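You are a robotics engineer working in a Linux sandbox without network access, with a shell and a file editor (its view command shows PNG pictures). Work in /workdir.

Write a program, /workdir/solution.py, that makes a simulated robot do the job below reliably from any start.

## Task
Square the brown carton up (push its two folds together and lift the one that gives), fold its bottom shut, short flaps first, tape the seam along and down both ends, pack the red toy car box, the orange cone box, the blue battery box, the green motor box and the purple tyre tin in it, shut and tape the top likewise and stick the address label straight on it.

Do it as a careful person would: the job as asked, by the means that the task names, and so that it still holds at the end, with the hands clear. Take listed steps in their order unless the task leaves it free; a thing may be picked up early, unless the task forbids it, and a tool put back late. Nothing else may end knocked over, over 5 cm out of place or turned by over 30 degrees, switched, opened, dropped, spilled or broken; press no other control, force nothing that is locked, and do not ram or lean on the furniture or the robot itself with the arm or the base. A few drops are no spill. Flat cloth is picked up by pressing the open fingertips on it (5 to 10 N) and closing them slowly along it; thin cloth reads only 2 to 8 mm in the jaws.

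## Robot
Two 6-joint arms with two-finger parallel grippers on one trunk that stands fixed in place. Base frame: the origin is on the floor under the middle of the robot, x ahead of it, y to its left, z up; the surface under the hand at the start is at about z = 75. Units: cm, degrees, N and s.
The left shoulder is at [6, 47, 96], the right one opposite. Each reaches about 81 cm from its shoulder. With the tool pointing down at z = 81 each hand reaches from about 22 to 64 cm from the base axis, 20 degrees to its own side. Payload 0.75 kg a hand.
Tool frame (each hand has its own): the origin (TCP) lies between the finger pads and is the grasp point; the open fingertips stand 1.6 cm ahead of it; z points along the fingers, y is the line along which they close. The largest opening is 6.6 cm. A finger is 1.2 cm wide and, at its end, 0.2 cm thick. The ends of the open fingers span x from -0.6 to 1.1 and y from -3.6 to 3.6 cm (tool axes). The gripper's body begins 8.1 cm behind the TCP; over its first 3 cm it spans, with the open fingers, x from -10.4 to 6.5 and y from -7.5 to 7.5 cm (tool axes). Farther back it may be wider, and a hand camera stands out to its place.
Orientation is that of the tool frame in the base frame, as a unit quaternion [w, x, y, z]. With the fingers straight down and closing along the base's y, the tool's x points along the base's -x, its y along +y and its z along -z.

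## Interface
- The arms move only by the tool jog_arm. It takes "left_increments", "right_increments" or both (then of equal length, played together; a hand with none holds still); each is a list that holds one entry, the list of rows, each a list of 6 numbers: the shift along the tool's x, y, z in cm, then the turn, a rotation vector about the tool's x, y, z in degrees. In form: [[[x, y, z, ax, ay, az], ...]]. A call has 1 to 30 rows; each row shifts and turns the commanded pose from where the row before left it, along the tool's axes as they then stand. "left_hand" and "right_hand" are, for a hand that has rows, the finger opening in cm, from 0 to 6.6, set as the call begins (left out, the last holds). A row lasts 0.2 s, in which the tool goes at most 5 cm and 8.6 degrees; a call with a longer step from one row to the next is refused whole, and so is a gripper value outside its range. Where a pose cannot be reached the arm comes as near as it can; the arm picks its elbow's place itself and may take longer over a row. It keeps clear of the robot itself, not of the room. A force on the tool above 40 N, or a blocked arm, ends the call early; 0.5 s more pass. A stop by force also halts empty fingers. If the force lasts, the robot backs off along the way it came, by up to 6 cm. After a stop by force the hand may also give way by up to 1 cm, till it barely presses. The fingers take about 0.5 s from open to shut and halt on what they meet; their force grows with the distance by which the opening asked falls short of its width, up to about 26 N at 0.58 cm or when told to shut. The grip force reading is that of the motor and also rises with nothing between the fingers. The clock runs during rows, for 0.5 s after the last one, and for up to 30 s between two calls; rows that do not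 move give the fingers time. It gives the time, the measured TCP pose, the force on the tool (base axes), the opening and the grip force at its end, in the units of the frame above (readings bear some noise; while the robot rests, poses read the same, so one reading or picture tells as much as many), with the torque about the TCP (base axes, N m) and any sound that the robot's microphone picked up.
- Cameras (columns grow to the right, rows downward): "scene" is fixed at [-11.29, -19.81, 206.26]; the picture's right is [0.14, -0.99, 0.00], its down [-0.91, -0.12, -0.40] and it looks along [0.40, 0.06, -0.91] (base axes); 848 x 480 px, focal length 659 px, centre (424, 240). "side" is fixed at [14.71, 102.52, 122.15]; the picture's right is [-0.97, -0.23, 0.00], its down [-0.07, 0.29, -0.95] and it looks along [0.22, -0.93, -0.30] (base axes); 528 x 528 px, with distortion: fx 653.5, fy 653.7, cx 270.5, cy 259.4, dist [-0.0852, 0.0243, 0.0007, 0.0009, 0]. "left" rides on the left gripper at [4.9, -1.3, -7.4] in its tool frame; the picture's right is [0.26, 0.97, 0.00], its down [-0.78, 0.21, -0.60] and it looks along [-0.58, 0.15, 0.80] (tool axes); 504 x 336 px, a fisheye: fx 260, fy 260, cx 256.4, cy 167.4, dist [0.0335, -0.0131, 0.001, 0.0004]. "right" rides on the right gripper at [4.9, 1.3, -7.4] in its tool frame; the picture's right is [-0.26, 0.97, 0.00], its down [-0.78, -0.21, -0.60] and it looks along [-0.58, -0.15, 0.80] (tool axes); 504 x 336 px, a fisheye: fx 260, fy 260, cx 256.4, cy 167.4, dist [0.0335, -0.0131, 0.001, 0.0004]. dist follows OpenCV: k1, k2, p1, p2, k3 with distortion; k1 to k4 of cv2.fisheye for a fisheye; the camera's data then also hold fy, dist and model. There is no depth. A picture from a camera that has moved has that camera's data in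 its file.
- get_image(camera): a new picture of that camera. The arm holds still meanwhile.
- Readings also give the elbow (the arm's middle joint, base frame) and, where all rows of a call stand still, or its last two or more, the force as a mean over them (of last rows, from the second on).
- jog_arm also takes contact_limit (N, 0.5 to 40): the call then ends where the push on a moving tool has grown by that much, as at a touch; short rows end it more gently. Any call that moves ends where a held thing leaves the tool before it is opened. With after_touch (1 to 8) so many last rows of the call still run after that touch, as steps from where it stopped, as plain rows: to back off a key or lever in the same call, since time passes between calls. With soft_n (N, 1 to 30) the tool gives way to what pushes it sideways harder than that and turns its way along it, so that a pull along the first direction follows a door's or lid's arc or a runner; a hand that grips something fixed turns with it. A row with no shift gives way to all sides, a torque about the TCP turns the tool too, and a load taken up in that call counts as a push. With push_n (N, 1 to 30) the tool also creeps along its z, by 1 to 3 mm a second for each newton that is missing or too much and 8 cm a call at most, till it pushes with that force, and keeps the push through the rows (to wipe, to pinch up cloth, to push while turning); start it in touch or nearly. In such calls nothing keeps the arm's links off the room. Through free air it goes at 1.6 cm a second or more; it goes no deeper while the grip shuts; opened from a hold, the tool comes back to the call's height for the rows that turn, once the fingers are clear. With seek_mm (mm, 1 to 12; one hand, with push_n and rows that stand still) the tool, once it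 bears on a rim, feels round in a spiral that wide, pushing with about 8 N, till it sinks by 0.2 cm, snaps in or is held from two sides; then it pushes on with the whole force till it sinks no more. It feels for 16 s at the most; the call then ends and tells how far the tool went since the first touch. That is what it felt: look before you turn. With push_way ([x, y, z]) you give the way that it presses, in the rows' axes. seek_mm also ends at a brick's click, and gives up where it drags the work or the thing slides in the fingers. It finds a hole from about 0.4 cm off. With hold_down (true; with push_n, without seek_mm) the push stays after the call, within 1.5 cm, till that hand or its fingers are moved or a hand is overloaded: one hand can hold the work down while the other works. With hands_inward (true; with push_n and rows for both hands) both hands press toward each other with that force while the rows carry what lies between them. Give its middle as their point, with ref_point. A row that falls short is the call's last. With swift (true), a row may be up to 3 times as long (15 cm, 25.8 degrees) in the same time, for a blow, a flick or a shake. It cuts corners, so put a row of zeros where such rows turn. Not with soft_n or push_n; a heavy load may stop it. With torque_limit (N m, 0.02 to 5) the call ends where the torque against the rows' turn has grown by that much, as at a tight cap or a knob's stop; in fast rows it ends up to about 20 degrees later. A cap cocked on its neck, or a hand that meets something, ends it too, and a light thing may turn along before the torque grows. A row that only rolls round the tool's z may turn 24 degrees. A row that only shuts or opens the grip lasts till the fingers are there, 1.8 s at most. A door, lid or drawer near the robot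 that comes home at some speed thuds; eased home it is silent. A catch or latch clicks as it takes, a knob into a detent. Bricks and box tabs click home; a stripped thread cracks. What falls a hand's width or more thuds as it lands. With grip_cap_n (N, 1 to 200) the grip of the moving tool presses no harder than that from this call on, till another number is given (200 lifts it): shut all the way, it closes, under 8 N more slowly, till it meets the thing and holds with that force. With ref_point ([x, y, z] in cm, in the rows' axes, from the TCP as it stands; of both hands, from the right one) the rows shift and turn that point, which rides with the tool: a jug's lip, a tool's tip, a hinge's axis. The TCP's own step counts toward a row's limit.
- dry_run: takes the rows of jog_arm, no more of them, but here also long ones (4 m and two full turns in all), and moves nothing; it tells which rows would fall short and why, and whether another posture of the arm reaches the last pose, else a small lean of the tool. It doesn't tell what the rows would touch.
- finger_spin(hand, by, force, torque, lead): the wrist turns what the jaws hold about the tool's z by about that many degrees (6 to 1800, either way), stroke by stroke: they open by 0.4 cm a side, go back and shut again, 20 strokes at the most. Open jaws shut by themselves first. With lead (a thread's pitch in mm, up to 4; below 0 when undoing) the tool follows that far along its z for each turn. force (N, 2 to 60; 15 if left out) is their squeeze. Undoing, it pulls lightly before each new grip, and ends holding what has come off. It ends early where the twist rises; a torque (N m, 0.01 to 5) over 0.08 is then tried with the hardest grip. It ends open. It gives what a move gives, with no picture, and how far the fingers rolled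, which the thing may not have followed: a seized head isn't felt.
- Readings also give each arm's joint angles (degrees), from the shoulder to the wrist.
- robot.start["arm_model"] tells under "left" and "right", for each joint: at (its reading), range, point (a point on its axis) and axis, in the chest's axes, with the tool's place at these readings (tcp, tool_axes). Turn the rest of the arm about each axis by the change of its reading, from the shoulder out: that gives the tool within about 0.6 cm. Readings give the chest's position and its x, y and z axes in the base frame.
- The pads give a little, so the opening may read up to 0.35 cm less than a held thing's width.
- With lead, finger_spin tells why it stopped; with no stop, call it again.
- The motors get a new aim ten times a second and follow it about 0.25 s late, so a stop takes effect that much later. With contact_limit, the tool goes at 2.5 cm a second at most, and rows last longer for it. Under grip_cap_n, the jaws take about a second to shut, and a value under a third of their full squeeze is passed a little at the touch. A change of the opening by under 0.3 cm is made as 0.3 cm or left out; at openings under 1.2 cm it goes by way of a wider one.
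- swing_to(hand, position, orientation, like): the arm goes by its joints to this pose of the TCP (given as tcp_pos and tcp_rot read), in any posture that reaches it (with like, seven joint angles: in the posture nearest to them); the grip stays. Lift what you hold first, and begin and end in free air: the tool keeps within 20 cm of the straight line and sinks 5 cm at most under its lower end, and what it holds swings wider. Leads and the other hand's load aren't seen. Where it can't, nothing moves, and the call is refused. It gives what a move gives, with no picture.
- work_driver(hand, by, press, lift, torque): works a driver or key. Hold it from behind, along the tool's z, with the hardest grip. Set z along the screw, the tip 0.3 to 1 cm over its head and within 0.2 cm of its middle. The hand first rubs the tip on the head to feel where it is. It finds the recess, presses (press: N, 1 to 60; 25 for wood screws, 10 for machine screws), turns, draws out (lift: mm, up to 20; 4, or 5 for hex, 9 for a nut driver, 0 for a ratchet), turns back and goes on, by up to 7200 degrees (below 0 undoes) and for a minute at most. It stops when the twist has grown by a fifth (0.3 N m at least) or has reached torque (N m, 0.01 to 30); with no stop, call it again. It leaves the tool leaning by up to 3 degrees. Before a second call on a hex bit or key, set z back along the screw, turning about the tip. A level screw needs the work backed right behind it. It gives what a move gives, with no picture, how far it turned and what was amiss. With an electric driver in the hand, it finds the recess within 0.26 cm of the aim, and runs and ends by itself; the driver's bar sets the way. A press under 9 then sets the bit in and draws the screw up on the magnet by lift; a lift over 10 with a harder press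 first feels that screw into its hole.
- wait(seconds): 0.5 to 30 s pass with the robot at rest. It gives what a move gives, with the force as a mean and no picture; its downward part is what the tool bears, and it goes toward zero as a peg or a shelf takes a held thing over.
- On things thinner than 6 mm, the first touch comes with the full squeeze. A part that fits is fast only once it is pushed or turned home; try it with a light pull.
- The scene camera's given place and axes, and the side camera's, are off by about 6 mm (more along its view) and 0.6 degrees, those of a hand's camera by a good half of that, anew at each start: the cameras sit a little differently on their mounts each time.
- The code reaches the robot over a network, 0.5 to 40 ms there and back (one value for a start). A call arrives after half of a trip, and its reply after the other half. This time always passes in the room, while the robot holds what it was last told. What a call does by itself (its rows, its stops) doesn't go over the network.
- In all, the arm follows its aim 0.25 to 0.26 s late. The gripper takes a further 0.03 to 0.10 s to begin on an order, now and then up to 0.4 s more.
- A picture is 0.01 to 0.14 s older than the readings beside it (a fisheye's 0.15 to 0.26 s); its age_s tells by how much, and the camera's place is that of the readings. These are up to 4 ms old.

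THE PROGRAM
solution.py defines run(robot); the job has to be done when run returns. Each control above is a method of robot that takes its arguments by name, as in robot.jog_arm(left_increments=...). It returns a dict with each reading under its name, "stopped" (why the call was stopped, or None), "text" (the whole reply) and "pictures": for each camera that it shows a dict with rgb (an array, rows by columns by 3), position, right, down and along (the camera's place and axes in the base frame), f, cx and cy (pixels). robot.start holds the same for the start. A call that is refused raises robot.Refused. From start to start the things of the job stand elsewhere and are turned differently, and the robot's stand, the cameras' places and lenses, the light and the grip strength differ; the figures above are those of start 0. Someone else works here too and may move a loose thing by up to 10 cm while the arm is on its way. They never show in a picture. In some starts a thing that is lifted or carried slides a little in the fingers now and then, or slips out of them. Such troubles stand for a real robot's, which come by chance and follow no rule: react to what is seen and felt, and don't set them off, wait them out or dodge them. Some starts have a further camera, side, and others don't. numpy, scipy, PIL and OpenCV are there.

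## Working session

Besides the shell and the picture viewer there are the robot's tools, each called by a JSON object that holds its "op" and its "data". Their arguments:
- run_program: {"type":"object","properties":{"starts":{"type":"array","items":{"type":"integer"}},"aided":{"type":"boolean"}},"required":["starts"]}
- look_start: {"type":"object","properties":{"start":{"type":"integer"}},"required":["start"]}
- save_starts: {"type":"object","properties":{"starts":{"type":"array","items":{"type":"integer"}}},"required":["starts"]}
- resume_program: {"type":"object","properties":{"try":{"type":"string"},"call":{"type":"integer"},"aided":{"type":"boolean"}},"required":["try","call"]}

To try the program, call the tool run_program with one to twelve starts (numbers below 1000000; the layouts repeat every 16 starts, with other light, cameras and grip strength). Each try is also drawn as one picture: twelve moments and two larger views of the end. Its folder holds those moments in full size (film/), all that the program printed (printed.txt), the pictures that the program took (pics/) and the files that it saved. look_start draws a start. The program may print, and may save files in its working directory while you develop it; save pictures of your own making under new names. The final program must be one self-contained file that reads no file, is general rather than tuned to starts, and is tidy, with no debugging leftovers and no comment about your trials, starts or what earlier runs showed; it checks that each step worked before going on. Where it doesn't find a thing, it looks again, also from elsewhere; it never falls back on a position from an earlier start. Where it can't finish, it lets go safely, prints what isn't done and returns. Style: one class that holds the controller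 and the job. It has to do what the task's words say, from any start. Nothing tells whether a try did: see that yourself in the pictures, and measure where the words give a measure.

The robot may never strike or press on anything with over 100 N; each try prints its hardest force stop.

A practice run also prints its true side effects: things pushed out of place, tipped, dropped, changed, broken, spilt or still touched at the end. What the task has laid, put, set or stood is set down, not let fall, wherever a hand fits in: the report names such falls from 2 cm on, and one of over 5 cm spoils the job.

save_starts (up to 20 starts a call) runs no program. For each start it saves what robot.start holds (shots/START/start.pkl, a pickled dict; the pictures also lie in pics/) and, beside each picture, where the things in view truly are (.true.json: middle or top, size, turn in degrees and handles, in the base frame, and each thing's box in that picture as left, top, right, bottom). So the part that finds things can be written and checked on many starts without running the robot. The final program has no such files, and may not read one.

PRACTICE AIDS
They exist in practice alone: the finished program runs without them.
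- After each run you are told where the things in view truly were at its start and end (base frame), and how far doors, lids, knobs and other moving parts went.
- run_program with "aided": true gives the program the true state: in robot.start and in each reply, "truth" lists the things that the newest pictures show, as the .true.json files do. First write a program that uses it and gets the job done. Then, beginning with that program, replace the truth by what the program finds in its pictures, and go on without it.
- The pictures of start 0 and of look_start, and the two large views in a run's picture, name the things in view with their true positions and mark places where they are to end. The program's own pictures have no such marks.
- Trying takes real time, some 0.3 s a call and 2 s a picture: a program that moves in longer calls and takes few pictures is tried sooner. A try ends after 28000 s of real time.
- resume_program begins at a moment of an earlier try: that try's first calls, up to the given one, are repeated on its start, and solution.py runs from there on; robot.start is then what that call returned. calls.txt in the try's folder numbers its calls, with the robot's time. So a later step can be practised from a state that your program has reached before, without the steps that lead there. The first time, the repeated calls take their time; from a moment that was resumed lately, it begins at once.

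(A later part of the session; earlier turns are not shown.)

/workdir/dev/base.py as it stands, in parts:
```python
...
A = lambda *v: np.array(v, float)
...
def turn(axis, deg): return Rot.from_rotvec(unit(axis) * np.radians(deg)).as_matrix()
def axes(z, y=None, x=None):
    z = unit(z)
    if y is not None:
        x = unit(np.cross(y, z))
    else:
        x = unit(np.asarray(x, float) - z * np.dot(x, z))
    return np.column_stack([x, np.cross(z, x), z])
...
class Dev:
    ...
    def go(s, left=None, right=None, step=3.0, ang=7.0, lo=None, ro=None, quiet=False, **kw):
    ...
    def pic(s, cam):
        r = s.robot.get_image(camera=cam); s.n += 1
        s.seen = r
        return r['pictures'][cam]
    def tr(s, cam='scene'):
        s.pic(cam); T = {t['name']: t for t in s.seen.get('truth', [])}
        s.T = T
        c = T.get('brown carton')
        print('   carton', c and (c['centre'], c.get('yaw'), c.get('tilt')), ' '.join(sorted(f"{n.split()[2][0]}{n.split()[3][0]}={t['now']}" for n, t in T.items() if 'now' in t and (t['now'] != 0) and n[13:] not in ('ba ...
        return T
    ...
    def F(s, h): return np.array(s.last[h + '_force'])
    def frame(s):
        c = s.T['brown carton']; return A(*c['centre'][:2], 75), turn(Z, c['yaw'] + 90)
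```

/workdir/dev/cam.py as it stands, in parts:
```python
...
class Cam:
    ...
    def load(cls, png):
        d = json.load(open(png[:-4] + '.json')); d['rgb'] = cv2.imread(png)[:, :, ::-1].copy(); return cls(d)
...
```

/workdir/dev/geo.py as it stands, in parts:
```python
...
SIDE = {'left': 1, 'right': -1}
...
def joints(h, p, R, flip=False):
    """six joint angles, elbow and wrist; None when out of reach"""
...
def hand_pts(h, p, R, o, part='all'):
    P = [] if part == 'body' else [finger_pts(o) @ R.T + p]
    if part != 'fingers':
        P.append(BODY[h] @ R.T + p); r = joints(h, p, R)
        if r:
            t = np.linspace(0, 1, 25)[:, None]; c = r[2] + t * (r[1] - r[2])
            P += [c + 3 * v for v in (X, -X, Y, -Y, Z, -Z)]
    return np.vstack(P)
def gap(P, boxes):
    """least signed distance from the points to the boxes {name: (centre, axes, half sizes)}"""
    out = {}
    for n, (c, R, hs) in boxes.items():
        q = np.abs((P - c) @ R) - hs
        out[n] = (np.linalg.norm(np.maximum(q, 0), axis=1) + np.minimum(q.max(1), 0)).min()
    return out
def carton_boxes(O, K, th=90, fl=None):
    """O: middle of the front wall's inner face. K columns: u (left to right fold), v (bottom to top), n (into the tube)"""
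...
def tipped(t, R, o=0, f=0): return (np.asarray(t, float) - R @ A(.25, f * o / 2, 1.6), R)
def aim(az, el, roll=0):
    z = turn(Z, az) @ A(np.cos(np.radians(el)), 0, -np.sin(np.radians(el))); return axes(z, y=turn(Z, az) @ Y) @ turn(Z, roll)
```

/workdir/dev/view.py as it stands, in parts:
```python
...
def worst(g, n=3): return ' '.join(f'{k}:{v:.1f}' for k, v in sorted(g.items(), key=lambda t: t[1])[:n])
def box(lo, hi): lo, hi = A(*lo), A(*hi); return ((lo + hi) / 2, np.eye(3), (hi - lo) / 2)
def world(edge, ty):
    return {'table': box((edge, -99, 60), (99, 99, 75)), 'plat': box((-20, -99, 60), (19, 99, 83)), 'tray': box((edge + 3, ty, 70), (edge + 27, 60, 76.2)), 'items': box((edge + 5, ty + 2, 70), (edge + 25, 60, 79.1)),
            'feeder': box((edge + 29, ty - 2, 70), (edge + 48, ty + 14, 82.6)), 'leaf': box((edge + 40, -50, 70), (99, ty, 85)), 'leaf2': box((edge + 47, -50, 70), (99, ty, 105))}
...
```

View /workdir/v/a.png

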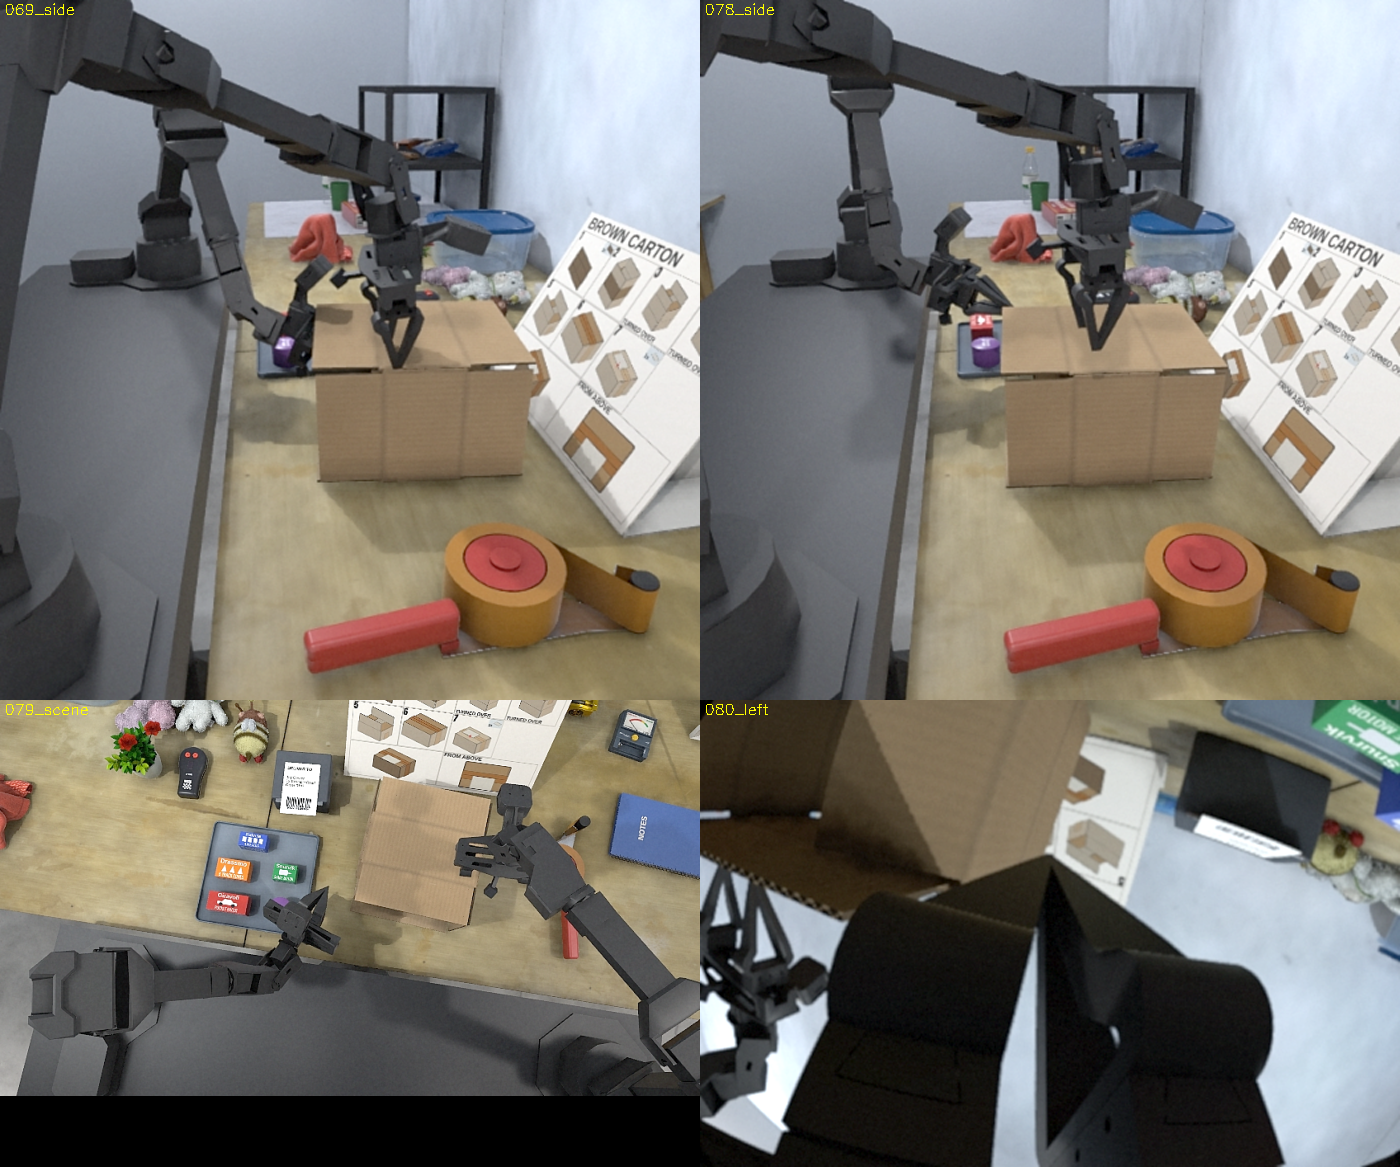

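```bash
cd /workdir && ls dev; cat dev/e5.py dev/e6.py; cat runs/012*/printed.txt | cut -c1-260 | tail -30; cat runs/013*/printed.txt | cut -c1-220 | tail -30
```

```text
b
base.py
cam.py
e1.py
e10.py
e11.py
e2.py
e3.py
e3b.py
e3c.py
e4.py
e5.py
e6.py
e7.py
e8.py
e9.py
geo.py
m
view.py
def run(robot):
    d = Dev(robot)
    G = turn(Z, 8) @ DOWN; u = turn(Z, 8) @ X
    p = A(32, -42.9, 77.2)
    d.go(right=(p + 12 * Z, G), left=(A(33, 10, 100), axes([0.2, -1, -.25], y=[1, 0.2, 0])), ro=5, quiet=True)
    d.go(right=(p, G), step=1.5)
    d.go(right=[d.cmd['right']] * 4, ro=0); d.pic('right')
    for a in (20, 45, 60, 75):
        r = np.radians(a); d.go(right=(p + u * 25 * (1 - np.cos(r)) * .6 + Z * (25 * np.sin(r) + 1.3), G), step=1); d.pic('side')
    d.go(right=(d.cmd['right'][0] + 8 * Z, G), step=1); d.pic('side'); d.pic('right')
    d.go(right=(A(41, -20, 112), DOWN), step=2); d.pic('side'); d.pic('right'); d.pic('left'); d.pic('scene')
FROM='012'
def run(robot):
    d = Dev(robot)
    off = A(-9.1, 0, 25.7)
    def G(c, psi):
        R = turn(X, psi) @ turn(Y, 16) @ DOWN
        return (A(*c) - R @ off, R)
    def snap():
        d.pic('left'); d.pic('side'); d.pic('scene')
        for t in d.seen.get('truth', []):
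            if 'tape' in t['name'] or t['name'] == 'brown carton': print('    ', t['name'], t['centre'], t['yaw'], t['tilt'], t['foot_top_z'])
    L = axes([0.45, -0.6, -0.66], x=[-0.3, 0.5, -0.8])
    d.go(left=(A(33, 2, 84), L), right=G((43, -8, 83), 15), step=2, lo=6.6, quiet=True)
    d.go(right=G((43, -8, 77), 15), step=.7)
    d.go(right=G((43, -8, 75.4), 15), step=.3)
    d.go(right=G((43, -12, 75.4), 15), step=.4); snap()
    d.go(right=G((43, -17, 75.4), 15), step=.4); snap()
    d.go(right=G((43, -17, 80), 15), step=.7); snap()
    d.go(right=G((43, -20, 80), -20), step=2)
    d.go(right=G((43, -20, 75.4), -20), step=.4)
    d.go(right=G((43, -26, 75.4), -20), step=.4); snap()
    d.go(right=G((43, -26, 81), -20), step=.7); snap()
#2 t=5.9 (1.2s) r p=[ 32.27 -42.48  77.67] err=[0.27 0.42 0.47] rot=[ 1.2 -0.7 -0.2] F=[ 1.9 -0.5  3.9] o=5.01 g=0.1 j=[  9  12   0 140   2  27  -1] 
#3 t=7.4 (1.3s) r p=[ 32.26 -42.48  77.61] err=[0.26 0.42 0.41] rot=[ 1.2 -0.8 -0.7] F=[ 0.3 -1.3  7.6] o=2.31 g=33.3 j=[  9  12   0 140   2  27   0] 
#5 t=9.9 (1.8s) r p=[ 32.03 -42.56  86.09] err=[-0.87  0.21 -0.96] rot=[0.8 1.9 0.3] F=[-0.5 -0.3 -8.8] o=2.16 g=32.8 j=[  9  -2   0 134   1  50   0] 
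#7 t=12.5 (2.3s) r p=[ 35.87 -42.19  94.96] err=[-0.48  0.1  -1.22] rot=[0.8 2.2 0.1] F=[ 1.3  1.2 -7.8] o=2.19 g=32.9 j=[  8  -5   0 118   1  70   0] 
#9 t=14.2 (1.3s) r p=[ 38.94 -41.79  99.84] err=[-0.49  0.07 -0.31] rot=[1.  0.5 0.1] F=[-7.1 -1.4 -7.3] o=2.19 g=32.8 j=[  8  -3   0 106   1  78   0] 
#11 t=15.8 (1.3s) r p=[ 42.51 -41.4  102.26] err=[-0.5  -0.05 -0.39] rot=[1.  0.6 0. ] F=[-7.4 -0.7 -7.7] o=2.16 g=32.6 j=[ 8  3  0 94  1 84  0] 
#13 t=17.9 (1.6s) r p=[ 42.69 -41.41 110.26] err=[-0.32 -0.06 -0.39] rot=[1.  0.6 0.3] F=[-8.1 -0.1 -9.1] o=2.16 g=33.4 j=[ 8  3  0 78  1 99  0] 
#16 t=20.6 (1.9s) r p=[ 40.85 -20.44 111.97] err=[-0.15 -0.44 -0.03] rot=[0.7 0.5 0.2] F=[ -9.7  -7.4 -10.6] o=2.16 g=33.2 j=[ 37  19   0  53   1 108  37] 
#17 t=22.8 (1.4s) l p=[33.05  5.45 87.28] err=[0.05 1.45 3.28] rot=[-4.9 -1.8 -4.6] F=[-3.7  5.9  0.7] o=6.6 g=0.1 j=[  56   18    0  124  172   16 -176] 
#17 t=22.8 (1.4s) r p=[ 42.15 -15.3  109.23] err=[-0.19 -0.26 -0.06] rot=[-0.1  0.3 -0.2] F=[-12.1  -7.5 -11.8] o=2.16 g=32.4 j=[ 33  32   0  39  23 113  39] 
     {'name': 'brown carton', 'centre': [41.1, -3.0, 75.2], 'size': [22.0, 10.1, 0.4], 'yaw': -92.0, 'tilt': 0, 'foot_top_z': [75.0, 75.3]}
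     {'name': 'red tape gun', 'centre': [42.6, -9.9, 98.2], 'size': [30.7, 12.5, 5.8], 'yaw': 95.0, 'tilt': 91, 'foot_top_z': [81.7, 114.7], 'handles': [[42.8, -14.0, 106.8]]}
#21 t=24.9 (1.4s) r p=[ 42.5  -15.03 103.5 ] err=[ 0.16  0.01 -0.79] rot=[-0.3  1.2 -0.3] F=[10.9  5.9  6.1] o=2.16 g=32.9 j=[ 33  31   0  53  22 102  34] 
#22 t=26.2 (1.0s) r p=[ 42.41 -14.91 103.37] err=[0.07 0.13 0.58] rot=[ 1.  -0.1 -0.1] F=[ 8.3  4.5 12.8] o=2.16 g=32.8 j=[ 33  29   0  56  22 100  33] 
     {'name': 'brown carton', 'centre': [41.1, -3.0, 75.2], 'size': [22.0, 10.1, 0.4], 'yaw': -92.0, 'tilt': 0, 'foot_top_z': [75.0, 75.4]}
     {'name': 'red tape gun', 'centre': [42.9, -9.5, 92.4], 'size': [30.7, 12.5, 5.8], 'yaw': 93.0, 'tilt': 91, 'foot_top_z': [75.9, 108.9], 'handles': [[43.1, -13.7, 101.0]]}
#26 t=28.0 (1.4s) r p=[ 42.26 -17.37 103.14] err=[-0.08  0.67  0.35] rot=[1.8 0.1 0.7] F=[10.   7.6 11.3] o=2.16 g=32.9 j=[30 26  0 62 22 98 29] 
#27 t=29.7 (1.3s) r p=[ 42.29 -20.45 103.12] err=[-0.05  0.59  0.33] rot=[1.9 0.1 0.4] F=[8.7 5.  9.5] o=2.19 g=32.9 j=[27 22  0 68 22 97 25] 
     {'name': 'brown carton', 'centre': [41.1, -3.0, 75.6], 'size': [22.0, 10.1, 0.4], 'yaw': -92.0, 'tilt': 2, 'foot_top_z': [75.0, 76.1]}
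     {'name': 'red tape gun', 'centre': [42.9, -14.7, 92.4], 'size': [30.7, 12.5, 5.8], 'yaw': 91.0, 'tilt': 90, 'foot_top_z': [75.9, 109.0], 'handles': [[43.0, -19.3, 100.8]]}
#31 t=31.5 (1.3s) r p=[ 42.29 -23.5  103.05] err=[-0.05  0.54  0.26] rot=[1.9 0.2 0.4] F=[7.6 5.2 9.6] o=2.19 g=33.2 j=[23 19  0 72 22 97 21] 
#32 t=33.2 (1.3s) r p=[ 42.17 -26.46 102.97] err=[-0.17  0.58  0.18] rot=[1.9 0.1 0.4] F=[9.  5.1 9.6] o=2.19 g=33.4 j=[20 17  0 76 21 97 18] 
     {'name': 'brown carton', 'centre': [41.1, -3.0, 75.6], 'size': [22.0, 10.1, 0.4], 'yaw': -92.0, 'tilt': 2, 'foot_top_z': [75.0, 76.1]}
     {'name': 'red tape gun', 'centre': [42.8, -21.0, 92.2], 'size': [30.7, 12.5, 5.8], 'yaw': 91.0, 'tilt': 90, 'foot_top_z': [75.7, 108.7], 'handles': [[42.9, -25.5, 100.6]]}
#36 t=35.8 (1.7s) r p=[ 42.24 -28.14 106.02] err=[-0.1  -0.1  -1.27] rot=[-0.1  1.4 -0.1] F=[-4.4 -1.3 -8.8] o=2.16 g=32.7 j=[ 18  17   0  70  20 105  19] 
     {'name': 'brown carton', 'centre': [41.1, -3.0, 75.2], 'size': [22.0, 10.1, 0.4], 'yaw': -92.0, 'tilt': 0, 'foot_top_z': [75.0, 75.3]}
     {'name': 'red tape gun', 'centre': [42.8, -23.3, 94.9], 'size': [30.7, 12.5, 5.8], 'yaw': 94.0, 'tilt': 91, 'foot_top_z': [78.5, 111.4], 'handles': [[43.0, -27.2, 103.6]]}
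```

```bash
cd /workdir && ls runs/012*/pics runs/013*/pics | head -80; python3 - <<'E'
import pickle
d=pickle.load(open('/workdir/shots/11/start.pkl','rb'))
print(d.keys()); print(d['text'][:3000])
E
```

```text
runs/012_start11/pics:
000_left.json
000_left.png
000_right.json
000_right.png
000_scene.json
000_scene.png
000_side.json
000_side.png
005_right.json
005_right.png
007_side.json
007_side.png
010_side.json
010_side.png
012_side.json
012_side.png
014_side.json
014_side.png
017_side.json
017_side.png
018_right.json
018_right.png
020_side.json
020_side.png
021_right.json
021_right.png
022_left.json
022_left.png
023_scene.json
023_scene.png

runs/013_start11/pics:
022_left.json
022_left.png
023_side.json
023_side.png
024_scene.json
024_scene.png
027_left.json
027_left.png
028_side.json
028_side.png
029_scene.json
029_scene.png
032_left.json
032_left.png
033_side.json
033_side.png
034_scene.json
034_scene.png
037_left.json
037_left.png
038_side.json
038_side.png
039_scene.json
039_scene.png
041_left.json
041_left.png
042_side.json
042_side.png
043_scene.json
043_scene.png
dict_keys(['stopped', 'text', 't', 'left_tcp_pos', 'left_tcp_rot', 'left_force', 'left_torque', 'left_opening', 'left_finger_force', 'left_joint angles', 'left_elbow', 'right_tcp_pos', 'right_tcp_rot', 'right_force', 'right_torque', 'right_opening', 'right_finger_force', 'right_joint angles', 'right_elbow', 'chest position', 'chest axes', 'pictures', 'arm_model'])
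t: 0.0
left_tcp_pos: [36.93, 30.8, 99.32]
left_tcp_rot: [-0.004, 0.001, 1.0, 0.002]
left_force: [0.4, -1.9, 0.7]
left_torque: [-0.01, -0.01, 0.0]
left_opening: 6.6
left_finger_force: 0.1
left_joint angles: [27.6, -0.2, 0.0, 103.1, 0.1, 77.6, 27.5]
left_elbow: [11.21, 44.32, 126.0]
right_tcp_pos: [28.99, -0.9, 104.48]
right_tcp_rot: [-0.003, -0.001, 1.0, -0.007]
right_force: [-0.2, -0.8, -0.1]
right_torque: [0.05, -0.01, 0.01]
right_opening: 6.6
right_finger_force: 0.0
right_joint angles: [63.5, 37.6, 0.0, 36.4, 0.0, 107.0, 63.4]
right_elbow: [16.31, -26.39, 116.09]
chest position: [0.0, 0.0, 95.99]
chest axes: [[1.0, -0.0002, 0.0], [0.0002, 1.0, 0.0], [0.0, 0.0, 1.0]]
```

```bash
cd /workdir && dev/m -r 013 3 520 side/1,2,4 left/1,2,4
```

```text
/workdir/runs/013_start11 6 (867, 1560, 3)
```

View /workdir/v/a.png

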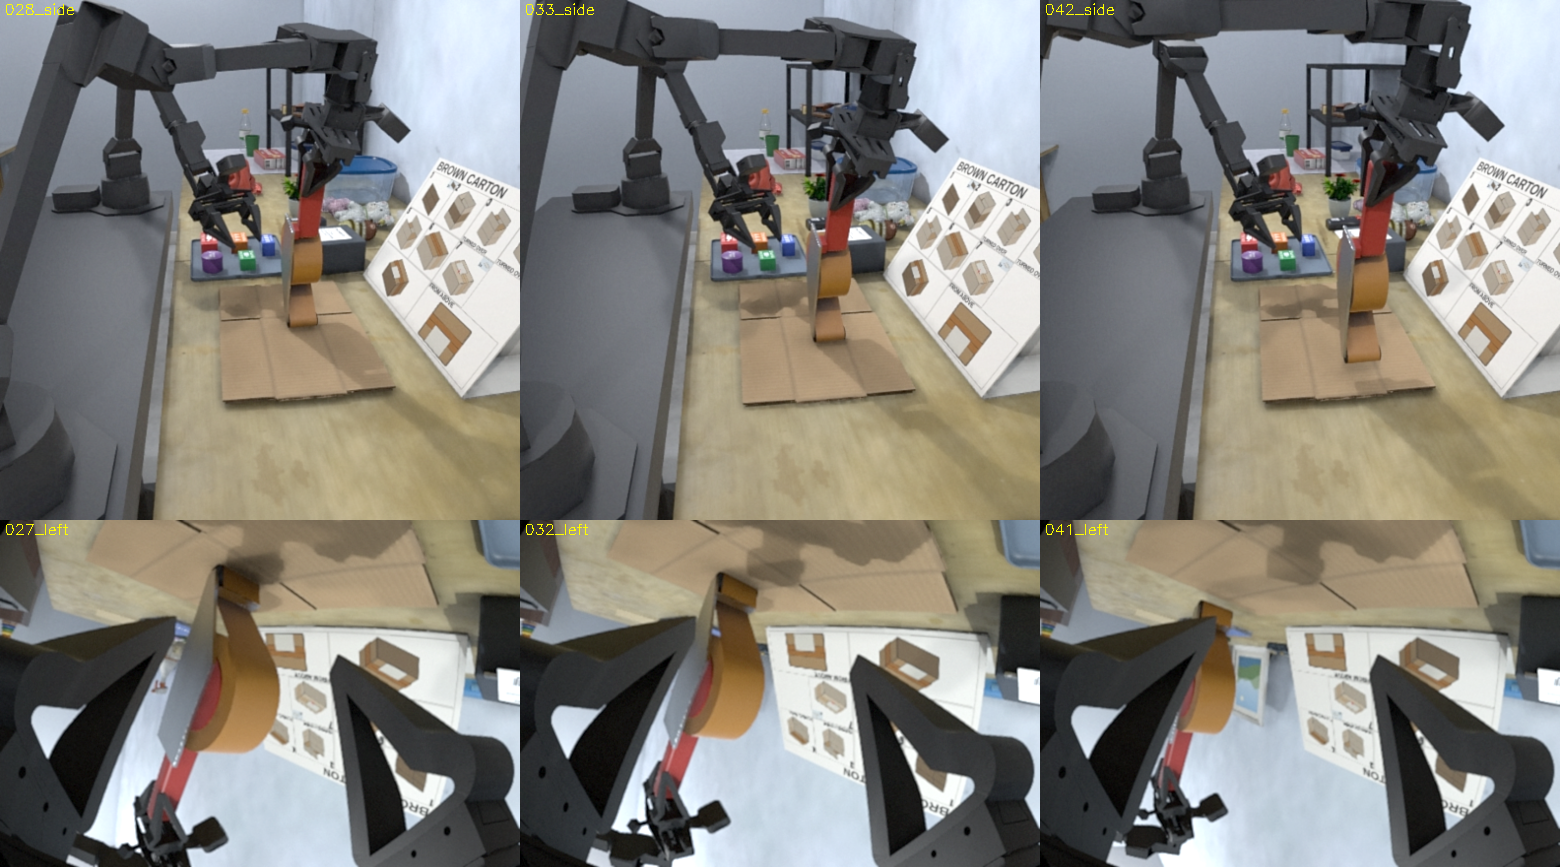

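```bash
cd /workdir && cat runs/020*/calls.txt | tail -14; cat > dev/e12.py <<'E'
FROM='020'
def run(robot):
    d = Dev(robot); d.tr('side'); c, K = d.frame()
    W = lambda x, s, z: c + K @ A(x, 11 - s, z)
    def P(f, r0=6.0):
        r = np.radians(f); return tipped(W(-5.05 - r0 * np.cos(r) - .3 * np.sin(r), 4, 15.5 - r0 * np.sin(r) + .3 * np.cos(r)), K @ aim(-35, 50))
    d.go(left=[(d.cmd['left'][0] + A(0, 0, 12), d.cmd['left'][1]), P(-30)], quiet=True)
    for f in (0, 10, 20, 30, 45, 60, 80):
        d.go(left=[P(f)] * 2, step=.5); d.tr('side')
        if np.linalg.norm(d.F('left')) > 25: break
    d.pic('left')
    d.go(left=[P(f - 20), P(f - 40), P(-30)], step=1); d.tr('side')
E
dev/b e12
```

```text
52 63.0 s jog_arm
53 63.0 s get_image
54 65.1 s jog_arm
55 65.1 s get_image
56 68.9 s jog_arm
57 68.9 s get_image
58 68.9 s get_image
59 72.4 s jog_arm
60 72.4 s get_image
61 83.0 s wait
62 83.0 s get_image
63 83.0 s get_image
64 83.0 s get_image
65 83.0 s get_image
```

{"op": "resume_program", "data": {"try": "runs/020_start11", "call": 56, "aided": true}}

```text
start 11: the program ran to its end; ended at 81 s after 15 calls; force stops 0; side effects: parcel back is still touched; picture: runs/021_start11/film.png
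truly, at the start (base frame, cm): brown carton middle [41.1, -3.0, 75.2], turned -92.0 degrees; red toy car box middle [27.7, 29.3, 77.2], turned -90.0 degrees; brown carton inside top [36.6, -2.9, 82.8], turned -92.0 degrees; orange cone box middle [35.1, 29.7, 77.0], turned -90.0 degrees; blue battery box middle [42.0, 26.5, 77.2], turned -90.0 degrees; green motor box middle [36.1, 18.5, 76.9], turned -90.0 degrees; purple tyre tin middle [28.1, 18.1, 77.2], turned -90.0 degrees; address label middle [53.8, 17.8, 82.5], turned -86.0 degrees; grey order tray middle [34.5, 24.5, 75.6], turned -90.0 degrees; brown carton left bottom flap middle [32.7, 0.8, 75.8], turned to 0.0 degrees (shut 90.0, open 0.0); brown carton front bottom flap middle [32.2, -2.7, 75.2], turned to 0.0 degrees (shut 90.0, open 0.0); brown carton left wall middle [41.2, 0.5, 75.8], turned to 2.0 degrees (shut 90.0, open 0.0); label feeder middle [56.4, 18.0, 78.7], turned -86.0 degrees; remote control middle [56.2, 44.0, 76.3], turned -86.0 degrees; brown carton back bottom flap middle [31.8, -17.7, 76.1], turned to 0.0 degrees (shut 90.0, open 0.0); brown carton left top flap middle [49.7, 0.2, 75.8], turned to 0.0 degrees (shut 90.0, open 0.0)
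truly, at the end (base frame, cm): brown carton middle [44.1, -7.4, 75.5], turned -96.0 degrees; red toy car box middle [27.7, 29.3, 77.2], turned -90.0 degrees; orange cone box middle [35.1, 29.8, 77.0], turned -90.0 degrees; blue battery box middle [42.0, 26.6, 77.2], turned -90.0 degrees; green motor box middle [36.1, 18.6, 76.9], turned -90.0 degrees; purple tyre tin middle [28.2, 18.1, 77.2], turned -90.0 degrees; address label middle [53.8, 17.8, 82.5], turned -86.0 degrees; brown carton back wall middle [43.2, -7.3, 90.8], turned to 89.9 degrees (shut 90.0, open 0.0); brown carton back bottom flap middle [34.4, -6.4, 90.2], turned to 1.5 degrees (shut 90.0, open 0.0); brown carton right wall middle [42.5, -18.5, 83.1], turned to 90.1 degrees (shut 90.0, open 0.0); brown carton left bottom flap middle [37.8, 1.2, 82.8], turned to 59.2 degrees (shut 90.0, open 0.0); brown carton right bottom flap middle [34.1, -17.7, 82.6], turned to -0.0 degrees (shut 90.0, open 0.0); brown carton left wall middle [44.7, 3.8, 83.1], turned to 90.1 degrees (shut 90.0, open 0.0); brown carton back top flap middle [52.0, -8.2, 91.3], turned to 0.0 degrees (shut 90.0, open 0.0); brown carton right top flap middle [51.0, -19.3, 83.6], turned to -0.0 degrees (shut 90.0, open 0.0); brown carton front bottom flap middle [35.3, -6.6, 75.2], turned to 3.5 degrees (shut 90.0, open 0.0)
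truly, parts that move: brown carton left bottom flap turns from 90 (shut) to 0 (open) degrees: 0 at the start, 0 to 101.8 on the way, 59.2 at the end; brown carton front bottom flap turns from 90 (shut) to 0 (open) degrees: 0 at the start, -0.1 to 3.5 on the way, 3.5 at the end; brown carton left wall turns from 90 (shut) to 0 (open) degrees: 2 at the start, 2 to 90.1 on the way, 90.1 at the end; brown carton back bottom flap turns from 90 (shut) to 0 (open) degrees: 0 at the start, -0.4 to 10.6 on the way, 1.5 at the end; brown carton left top flap turns from 90 (shut) to 0 (open) degrees: 0 at the start, 0 to 0 on the way, 0 at the end; brown carton back wall turns from 90 (shut) to 0 (open) degrees: 91.8 at the start, 89.9 to 93.2 on the way, 89.9 at the end; brown carton right wall turns from 90 (shut) to 0 (open) degrees: 88.2 at the start, 86.8 to 90.1 on the way, 90.1 at the end; brown carton right bottom flap turns from 90 (shut) to 0 (open) degrees: -0 at the start, -0 to -0 on the way, -0 at the end
   carton ([44.1, -7.5, 75.2], -96.0, 1) bb=-0.4 lb=59.2 lw=88.6 rw=88.6
#59 t=73.3 (1.8s) l p=[33.27  1.19 93.12] err=[0.06 0.02 0.93] rot=[-0.8 -0.9  0.4] F=[ 0.1 -0.3  4.8] o=0.0 g=25.5 j=[ 65  18   0 101 -37  27  52] 
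   carton ([44.1, -7.5, 75.3], -96.0, 1) bb=0.6 lb=59.2 lw=88.7 rw=88.8
#61 t=74.7 (1.1s) l p=[33.29  1.01 92.53] err=[ 0.04 -0.15  1.39] rot=[-1.  -1.2  0.1] F=[-2.1  1.   7.5] o=0.0 g=26.2 j=[ 65  18   0 102 -38  26  54] 
   carton ([44.1, -7.4, 75.3], -96.0, 1) bb=7.1 lb=59.2 lw=88.7 rw=88.7
#63 t=76.0 (1.2s) l p=[33.37  0.74 92.34] err=[-0.1  -0.4   2.22] rot=[-1.9 -1.6 -0.2] F=[-3.3  2.6 13. ] o=0.0 g=26.2 j=[ 65  19   0 102 -40  25  56] 
   carton ([44.1, -7.4, 75.2], -96.0, 1) bb=8.9 lb=59.4 lw=87.7 rw=87.7
#65 t=77.3 (1.2s) l p=[33.55  0.47 92.29] err=[-0.31 -0.63  3.14] rot=[-2.7 -2.  -0.6] F=[-9.3  7.6 18.4] o=0.0 g=25.8 j=[ 65  19   0 102 -42  23  58] 
   carton ([44.1, -7.4, 75.2], -96.0, 0) bb=10.3 lb=59.6 lw=87.0 rw=87.0
#67 t=78.8 (1.3s) l p=[33.85 -0.02 92.28] err=[-0.9  -1.02  4.42] rot=[-3.9 -2.6 -1.2] F=[-19.   17.8  26.7] o=0.0 g=25.8 j=[ 65  20   0 102 -43  22  58] 
   carton ([44.1, -7.4, 75.2], -96.0, 0) bb=10.6 lb=59.7 lw=86.8 rw=86.8
#70 t=81.4 (2.1s) l p=[33.83  1.32 93.53] err=[-0.33  0.25 -1.62] rot=[ 1.9  0.5 -0.1] F=[ 0.  -0.1 -3.6] o=0.0 g=25.5 j=[ 64  18   0  98 -30  31  44] 
   carton ([44.1, -7.4, 75.5], -96.0, 3) bb=1.5 fb=3.5 lb=59.2 lw=90.1 rw=90.1
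```

```bash
cd /workdir
cat > dev/turnlib.py <<'E'
def grip(h, C, K, lam, beta, o, half=11.35, off=(0, 0)):
    """fingertips on an end wall; lam: finger line from v toward n; beta: lean about that line"""
    u, v, n = K.T; l = v * np.cos(np.radians(lam)) + n * np.sin(np.radians(lam)); s = SIDE[h]
    m = v * np.sin(np.radians(lam)) - n * np.cos(np.radians(lam))
    z = s * u * np.cos(np.radians(beta)) + m * np.sin(np.radians(beta))
    R = axes(z, y=s * l * FLIP[h])
    return tipped(C - s * u * (half + .6 * abs(np.sin(np.radians(beta)))) + off[0] * v + off[1] * n, R)
FLIP = {'left': 1, 'right': 1}
LIE = np.column_stack([-Y, X, Z])
def rise(K): return 11.35 * abs(K[2, 0]) + 12.75 * abs(K[2, 1]) + 7.85 * abs(K[2, 2])
E
cat > /tmp/t.py <<'E'
exec(open('/workdir/dev/view.py').read()); exec(open('/workdir/dev/turnlib.py').read())
Wd = world(19, 13); Wd['gun'] = box((25,-48,70),(58,-33,80.9))
for fl in (1,-1):
  FLIP.update(left=fl,right=fl)
  for lam,beta in ((45,35),(35,35)):
    print('flip',fl,lam,beta)
    for rho in (0,30,60,90):
        K = turn(Y, rho) @ LIE; C = A(40,-8,75+rise(K)+(2 if 0<rho<90 else 0))
        for h in SIDE:
            p,R = grip(h,C,K,lam,beta,3.5); r = joints(h,p,R)
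            print(' ',rho,h, r and r[0].round(), worst(gap(hand_pts(h,p,R,3.5),Wd),2), '|', worst(gap(hand_pts(h,p,R,3.5,'body'),carton_boxes(C-7.5*K[:,2],K)),1))
E
python3 /tmp/t.py
```

```text
flip 1 45 35
  0 left [ 46.  33. 118. 153.  39. 143.] items:1.3 tray:3.4 | lb:4.2
  0 right [ 21.  26. 138. 131.  54. 143.] gun:1.3 table:4.6 | rb:4.2
  30 left [  40.   23.  107.   88.   32. -130.] items:10.2 feeder:10.7 | lb:4.2
  30 right [  18.   11.  126.   83.   48. -144.] gun:8.8 table:14.2 | rb:4.2
  60 left [ 35.  29.  92.  68.  55. -88.] feeder:10.1 items:12.6 | lb:4.2
  60 right [  15.   18.  110.   65.   67. -103.] gun:11.2 leaf:13.5 | rb:4.2
  90 left [ 31.  44.  80.  72.  73. -70.] feeder:2.0 items:6.6 | lb:4.2
  90 right [ 13.  35.  98.  64.  83. -84.] gun:4.9 leaf:8.1 | rb:4.2
flip 1 35 35
  0 left [ 44.  32. 115. 139.  34. 163.] items:2.1 tray:4.7 | lb:5.5
  0 right [ 20.  24. 135. 120.  49. 161.] gun:1.6 table:5.9 | rb:5.5
  30 left [  38.   25.  103.   78.   39. -114.] feeder:10.0 items:10.6 | lb:5.5
  30 right [  17.   14.  121.   75.   53. -129.] gun:9.3 table:14.5 | rb:5.5
  60 left [ 33.  32.  88.  68.  62. -80.] feeder:8.8 items:12.6 | lb:5.5
  60 right [ 14.  22. 106.  63.  73. -95.] gun:11.1 leaf:12.7 | rb:5.5
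  90 left [ 30.  48.  76.  74.  79. -62.] feeder:1.3 items:5.3 | lb:5.5
  90 right [ 12.  39.  94.  64.  89. -76.] gun:3.7 leaf:7.2 | rb:5.5
flip -1 45 35
  0 left [ 45.  33. 118. 153.  39. -37.] items:0.5 tray:3.1 | lb:3.7
  0 right [ 20.  26. 137. 130.  55. -37.] gun:-1.3 table:4.3 | rb:3.7
  30 left [ 40.  23. 107.  89.  32.  48.] feeder:7.8 items:8.2 | lb:3.7
  30 right [ 17.  12. 126.  83.  48.  35.] gun:6.4 table:12.3 | rb:3.7
  60 left [34. 29. 93. 69. 54. 91.] feeder:9.2 items:10.0 | lb:3.7
  60 right [ 14.  18. 111.  65.  67.  76.] gun:8.2 leaf:13.4 | rb:3.7
  90 left [ 31.  44.  81.  72.  73. 109.] feeder:1.9 items:5.4 | lb:3.7
  90 right [13. 35. 99. 63. 83. 95.] gun:3.6 leaf:8.2 | rb:3.7
flip -1 35 35
  0 left [ 43.  32. 115. 139.  34. -17.] items:0.5 tray:3.4 | lb:3.8
  0 right [ 19.  25. 134. 119.  50. -20.] gun:-1.3 table:4.6 | rb:3.8
  30 left [ 38.  25. 103.  79.  39.  65.] feeder:7.8 items:8.5 | lb:3.8
  30 right [ 16.  14. 121.  75.  53.  50.] gun:6.7 table:12.6 | rb:3.8
  60 left [33. 32. 89. 68. 62. 99.] feeder:8.4 items:9.8 | lb:3.8
  60 right [ 14.  22. 106.  63.  73.  85.] gun:8.0 leaf:12.7 | rb:3.8
  90 left [ 30.  48.  77.  74.  79. 117.] feeder:1.3 items:4.8 | lb:3.8
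  90 right [ 12.  39.  95.  64.  89. 103.] gun:3.4 leaf:7.4 | rb:3.8
```

```bash
cd /workdir && cat > dev/b <<'E'
#!/bin/sh
cd /workdir; f=""; for a in "$@"; do f="$f dev/$a.py"; done; cat dev/base.py dev/geo.py $f > solution.py; python3 -c "import ast;ast.parse(open('solution.py').read())"
E
sed -i "s/^FLIP = .*/FLIP = {'left': -1, 'right': -1}/" dev/turnlib.py
cat > dev/e13.py <<'E'
FROM='020'
def run(robot):
    d = Dev(robot); d.tr('side'); c, Kz = d.frame()
    K0 = Kz @ LIE; C0 = c + A(0, -.4, 7.85); o = 3.5; lam = 50; off = (0, 2)
    G = lambda h, C, K, half, b=35: grip(h, C, K, lam, b, o, half, off)
    up = lambda g, z: (g[0] + z * Z, g[1])
    d.go(left=[up(d.cmd['left'], 8), up(G('left', C0, K0, 15), 8), G('left', C0, K0, 13.5)], right=[up(d.cmd['right'], 3), up(G('right', C0, K0, 15), 12), G('right', C0, K0, 13.5)], lo=o, ro=o)
    d.go(left=G('left', C0, K0, 11.6), right=G('right', C0, K0, 11.6), step=.4)
    d.go(left=G('left', C0, K0, 10.6), right=G('right', C0, K0, 10.6), step=.2); d.tr('side')
    def at(r, lift):
        K = turn(Z, -4 * (1 - r / 90)) @ turn(Y, r) @ LIE; C = C0 + A(-3, -1.5, 0) * r / 90; C[2] = 75 + rise(K) + lift
        return {h: G(h, C, K, 10.6, np.interp(r, [45, 90], [35, 25])) for h in SIDE}
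    d.go(**at(0, 3), step=.6); d.tr('side')
    for r0 in (0, 45):
        w = [at(r, 3) for r in range(r0 + 5, r0 + 46, 5)]
        d.go(left=[g['left'] for g in w], right=[g['right'] for g in w]); d.tr('side')
    d.go(**at(90, -.5), step=.5); d.tr('side')
    K = turn(Y, 90) @ LIE; C = C0 + A(-3, -1.5, 0); C[2] = 87.3
    d.go(**{h: G(h, C, K, 14.5, 25) for h in SIDE}, step=.6); d.tr('side'); d.tr('scene')
E
dev/b turnlib e13
```

```text
(no output)
```

{"op": "resume_program", "data": {"try": "runs/020_start11", "call": 59, "aided": true}}

```text
start 11: the program ran to its end; ended at 88 s after 16 calls; force stops 0; side effects: none; picture: runs/022_start11/film.png
truly, at the start (base frame, cm): brown carton middle [41.1, -3.0, 75.2], turned -92.0 degrees; red toy car box middle [27.7, 29.3, 77.2], turned -90.0 degrees; brown carton inside top [36.6, -2.9, 82.8], turned -92.0 degrees; orange cone box middle [35.1, 29.7, 77.0], turned -90.0 degrees; blue battery box middle [42.0, 26.5, 77.2], turned -90.0 degrees; green motor box middle [36.1, 18.5, 76.9], turned -90.0 degrees; purple tyre tin middle [28.1, 18.1, 77.2], turned -90.0 degrees; address label middle [53.8, 17.8, 82.5], turned -86.0 degrees; grey order tray middle [34.5, 24.5, 75.6], turned -90.0 degrees; brown carton left bottom flap middle [32.7, 0.8, 75.8], turned to 0.0 degrees (shut 90.0, open 0.0); brown carton front bottom flap middle [32.2, -2.7, 75.2], turned to 0.0 degrees (shut 90.0, open 0.0); brown carton left wall middle [41.2, 0.5, 75.8], turned to 2.0 degrees (shut 90.0, open 0.0); label feeder middle [56.4, 18.0, 78.7], turned -86.0 degrees; remote control middle [56.2, 44.0, 76.3], turned -86.0 degrees; brown carton back bottom flap middle [31.8, -17.7, 76.1],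 turned to 0.0 degrees (shut 90.0, open 0.0); brown carton left top flap middle [49.7, 0.2, 75.8], turned to 0.0 degrees (shut 90.0, open 0.0)
truly, at the end (base frame, cm): brown carton middle [42.4, -8.1, 75.2], turned -94.0 degrees; red toy car box middle [27.7, 29.3, 77.2], turned -90.0 degrees; brown carton inside top [37.9, -7.8, 82.9], turned -94.0 degrees; orange cone box middle [35.1, 29.8, 77.0], turned -90.0 degrees; blue battery box middle [42.0, 26.6, 77.2], turned -90.0 degrees; green motor box middle [36.1, 18.6, 76.9], turned -90.0 degrees; purple tyre tin middle [28.2, 18.1, 77.2], turned -90.0 degrees; address label middle [53.8, 17.8, 82.5], turned -86.0 degrees; brown carton left bottom flap middle [36.3, -0.2, 82.7], turned to 59.2 degrees (shut 90.0, open 0.0); brown carton left wall middle [43.1, 2.6, 82.9], turned to 86.7 degrees (shut 90.0, open 0.0); brown carton back bottom flap middle [33.5, -8.3, 90.6], turned to -0.4 degrees (shut 90.0, open 0.0); brown carton right wall middle [41.6, -19.7, 82.9], turned to 86.7 degrees (shut 90.0, open 0.0); brown carton back wall middle [42.4, -9.0, 90.5], turned to 93.3 degrees (shut 90.0, open 0.0); brown carton right bottom flap middle [33.1, -19.1, 82.9], turned to -0.0 degrees (shut 90.0, open 0.0); brown carton right top flap middle [50.0, -20.3, 82.8], turned to -0.0 degrees (shut 90.0, open 0.0); brown carton back top flap middle [51.2, -9.6, 90.5], turned to 0.0 degrees (shut 90.0, open 0.0)
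truly, parts that move: brown carton left bottom flap turns from 90 (shut) to 0 (open) degrees: 0 at the start, 0 to 101.8 on the way, 59.2 at the end; brown carton front bottom flap turns from 90 (shut) to 0 (open) degrees: 0 at the start, -0.6 to 0.6 on the way, -0.6 at the end; brown carton left wall turns from 90 (shut) to 0 (open) degrees: 2 at the start, 2 to 88.6 on the way, 86.7 at the end; brown carton back bottom flap turns from 90 (shut) to 0 (open) degrees: 0 at the start, -0.4 to 0 on the way, -0.4 at the end; brown carton left top flap turns from 90 (shut) to 0 (open) degrees: 0 at the start, 0 to 0 on the way, 0 at the end; brown carton back wall turns from 90 (shut) to 0 (open) degrees: 91.8 at the start, 91.4 to 93.3 on the way, 93.3 at the end; brown carton right wall turns from 90 (shut) to 0 (open) degrees: 88.2 at the start, 86.7 to 88.6 on the way, 86.7 at the end; brown carton right bottom flap turns from 90 (shut) to 0 (open) degrees: -0 at the start, -0 to -0 on the way, -0 at the end
 -0.5  12.39] rot=[-21.1  -0.1  16.7] F=[4.3 0.9 1.7] o=3.51 g=0.0 j=[ 20  -3   0 124  63  40  21] 
#63 t=77.8 (0.9s) l p=[35.79  6.06 94.67] err=[-6.93  2.15  9.36] rot=[ 44.2 -44.2 -10.3] F=[-2.7  4.9  2.1] o=3.51 g=0.1 j=[  60   10    0  119 -109   16  174] 
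#63 t=77.8 (0.9s) r p=[ 39.61 -21.88  97.75] err=[-1.38 -1.05 12.44] rot=[-21.   -0.4  16.7] F=[ 1.2 -0.1  2.4] o=3.51 g=0.0 j=[ 21  -3   0 124  63  39  21] 
   carton ([42.4, -8.1, 75.2], -94.0, 0) bb=-0.4 lb=59.2 lw=86.7 rw=86.7
#65 t=79.3 (1.5s) l p=[33.83  4.38 95.31] err=[-8.89  0.47  7.  ] rot=[ 44.6 -43.5 -10.5] F=[-0.4  3.  -2. ] o=3.51 g=0.1 j=[ 64  10   0 117 -96  19 163] 
#65 t=79.3 (1.5s) r p=[ 39.21 -20.87  98.8 ] err=[-1.78 -0.04 10.49] rot=[-21.6   1.7  16.7] F=[ 0.3 -1.3 -5.4] o=3.51 g=0.2 j=[ 23  -3   0 122  58  40  30] 
   carton ([42.4, -8.1, 75.2], -94.0, 0) bb=-0.4 lb=59.2 lw=86.7 rw=86.7
#67 t=81.7 (1.8s) l p=[29.5   0.13 98.46] err=[-13.18  -2.96   3.77] rot=[ 43.8 -44.5 -10. ] F=[-2.1  6.9 -0.6] o=3.51 g=0.1 j=[ 72  17   0  89 -31  50 142] 
#67 t=81.7 (1.8s) r p=[ 39.78 -19.   106.39] err=[-2.04  2.69 11.7 ] rot=[-21.3  -0.3  16.8] F=[-7.7 -3.1 -3.4] o=3.51 g=0.1 j=[25  8  0 86 34 80 94] 
   carton ([42.4, -8.1, 75.2], -94.0, 0) bb=-0.4 fb=-0.6 lb=59.2 lw=86.7 rw=86.7
#69 t=84.0 (1.8s) l p=[31.3   1.79 95.98] err=[-10.39  -0.62   4.89] rot=[ 43.8 -44.7 -10. ] F=[ 0.7 -2.5  2.6] o=3.51 g=0.1 j=[ 60  19   0  87   4  52 148] 
#69 t=84.0 (1.8s) r p=[ 40.36 -20.88 103.66] err=[-1.33  1.53 12.57] rot=[-21.2  -1.4  16.7] F=[2.  0.9 1.4] o=3.51 g=0.1 j=[ 17  22   0  79  48  99 121] 
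   carton ([42.4, -8.1, 75.2], -94.0, 0) bb=-0.4 lb=59.2 lw=86.7 rw=86.7
#71 t=86.0 (1.7s) l p=[33.69  3.78 94.55] err=[-8.    1.37  6.96] rot=[ 43.7 -44.3  -9.7] F=[ 0.2 -0.2  2.5] o=3.51 g=0.0 j=[ 55  19   0  90   7  49 143] 
#71 t=86.0 (1.7s) r p=[ 40.41 -22.19 100.55] err=[-1.28  0.22 12.96] rot=[-21.1  -0.8  16.9] F=[ 1.9 -0.9  2.7] o=3.51 g=0.1 j=[ 16  23   0  83  47  97 116] 
   carton ([42.4, -8.1, 75.2], -94.0, 0) bb=-0.4 lb=59.2 lw=86.7 rw=86.7
#73 t=87.9 (1.3s) l p=[33.31  6.41 95.52] err=[-8.38  0.1   7.88] rot=[ 44.8 -43.4 -10.5] F=[ 4.1 -6.8 -0.9] o=3.51 g=0.0 j=[ 54  15   0  94   8  51 142] 
#73 t=87.9 (1.3s) r p=[ 41.47 -25.59 101.53] err=[-0.22  0.72 13.89] rot=[-21.2   0.3  16.7] F=[-8.2 -0.6 -2.8] o=3.51 g=0.1 j=[ 11  23   0  81  46 102 115] 
   carton ([42.4, -8.1, 75.2], -94.0, 0) bb=-0.4 lb=59.2 lw=86.7 rw=86.7
   carton ([42.4, -8.1, 75.2], -94.0, 0) bb=-0.4 lb=59.2 lw=86.7 rw=86.7
```

```bash
cd /workdir && head -8 runs/022*/printed.txt | cut -c1-200; python3 - <<'E'
import pickle
print({k:v[0] for k,v in pickle.load(open('/workdir/runs/020_start11/cmd.pkl','rb')).items()})
E
```

```text
   carton ([42.4, -8.1, 75.2], -94.0, 0) bb=-0.4 lb=59.2 lw=86.7 rw=86.7
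#61 t=75.2 (2.1s) l p=[35.42  7.68 94.57] err=[-7.5   0.88  9.26] rot=[ 45.4 -45.1 -11.6] F=[-1.2 -0.6 -2.4] o=3.51 g=0.1 j=[  59    8    0  122 -111   16  174] 
#61 t=75.2 (2.1s) r p=[ 40.07 -23.88  97.59] err=[-0.72 -0.16 12.28] rot=[-21.3   1.2  17.5] F=[ 7.6  2.3 -1.1] o=3.51 g=0.1 j=[ 17  -2   0 123  61  44  21] 
#62 t=76.7 (1.8s) l p=[35.8   6.35 94.95] err=[-6.99  1.45  9.64] rot=[ 44.2 -44.5 -10.1] F=[-3.3  4.7  1.2] o=3.51 g=0.0 j=[  60   10    0  120 -109   16  174] 
#62 t=76.7 (1.8s) r p=[ 39.72 -22.33  97.7 ] err=[-1.2  -0.5  12.39] rot=[-21.1  -0.1  16.7] F=[4.3 0.9 1.7] o=3.51 g=0.0 j=[ 20  -3   0 124  63  40  21] 
#63 t=77.8 (0.9s) l p=[35.79  6.06 94.67] err=[-6.93  2.15  9.36] rot=[ 44.2 -44.2 -10.3] F=[-2.7  4.9  2.1] o=3.51 g=0.1 j=[  60   10    0  119 -109   16  174] 
#63 t=77.8 (0.9s) r p=[ 39.61 -21.88  97.75] err=[-1.38 -1.05 12.44] rot=[-21.   -0.4  16.7] F=[ 1.2 -0.1  2.4] o=3.51 g=0.0 j=[ 21  -3   0 124  63  39  21] 
   carton ([42.4, -8.1, 75.2], -94.0, 0) bb=-0.4 lb=59.2 lw=86.7 rw=86.7
{68.9: 56, 72.4: 59}
```

```bash
cd /workdir && python3 - <<'E'
import pickle
d=pickle.load(open('/workdir/shots/11/start.pkl','rb'))
m=d['arm_model']
for h in m:
    if isinstance(m[h],dict):
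        print(h, m[h].keys())
        for j in m[h].get('joints',[]): print('  ',j)
E
```

```text
left dict_keys(['at', 'range', 'point', 'axis', 'slides', 'tcp', 'tool_axes'])
right dict_keys(['at', 'range', 'point', 'axis', 'slides', 'tcp', 'tool_axes'])
```

```bash
cd /workdir && python3 - <<'E'
import pickle
d=pickle.load(open('/workdir/shots/11/start.pkl','rb'))
m=d['arm_model']
for h in ('left','right'):
    for k,v in m[h].items(): print(h,k,v)
E
```

```text
left at [27.59, -0.18, 0.0, 103.12, 0.09, 77.63, 27.47]
left range [[-175.0, 175.0], [-104.0, 70.0], [0.0, 0.0], [2.0, 178.0], [-175.0, 175.0], [-105.0, 126.0], [-175.0, 175.0]]
left point [[6.0, 47.0, -4.8], [6.0, 47.0, 0.0], [6.0, 47.0, 0.0], [11.2, 44.28, 30.02], [28.47, 35.26, 25.54], [37.11, 30.74, 23.3], [37.01, 30.78, 12.83]]
left axis [[0.0, 0.0, -1.0], [0.4632, 0.8863, 0.0], [0.0, 0.0, 0.0], [0.4632, 0.8863, 0.0], [-0.8638, 0.4514, 0.224], [0.4628, 0.8864, -0.0016], [0.0095, -0.0032, 1.0]]
left slides [False, False, False, False, False, False, False]
left tcp [36.93, 30.81, 3.33]
left tool_axes [[-1.0, 0.0009, 0.0088], [0.0009, 1.0, 0.0032], [-0.0088, 0.0032, -1.0]]
right at [63.5, 37.57, 0.0, 36.35, 0.04, 107.02, 63.38]
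right range [[-175.0, 175.0], [-104.0, 70.0], [0.0, 0.0], [2.0, 178.0], [-175.0, 175.0], [-105.0, 126.0], [-175.0, 175.0]]
right point [[6.0, -47.0, -4.81], [6.0, -47.0, 0.0], [6.0, -47.0, 0.0], [16.27, -26.4, 20.15], [24.84, -9.21, 25.68], [29.13, -0.61, 28.45], [29.05, -0.76, 17.98]]
right axis [[0.0, 0.0, 1.0], [-0.8949, 0.4462, 0.0], [0.0, 0.0, 0.0], [-0.8949, 0.4462, 0.0], [0.4288, 0.8599, 0.2769], [-0.895, 0.446, 0.0007], [-0.008, -0.0145, -0.9999]]
right slides [False, False, False, False, False, False, False]
right tcp [28.98, -0.9, 8.48]
right tool_axes [[-1.0, -0.0014, 0.0072], [-0.0015, 0.9999, -0.0145], [-0.0072, -0.0145, -0.9999]]
```

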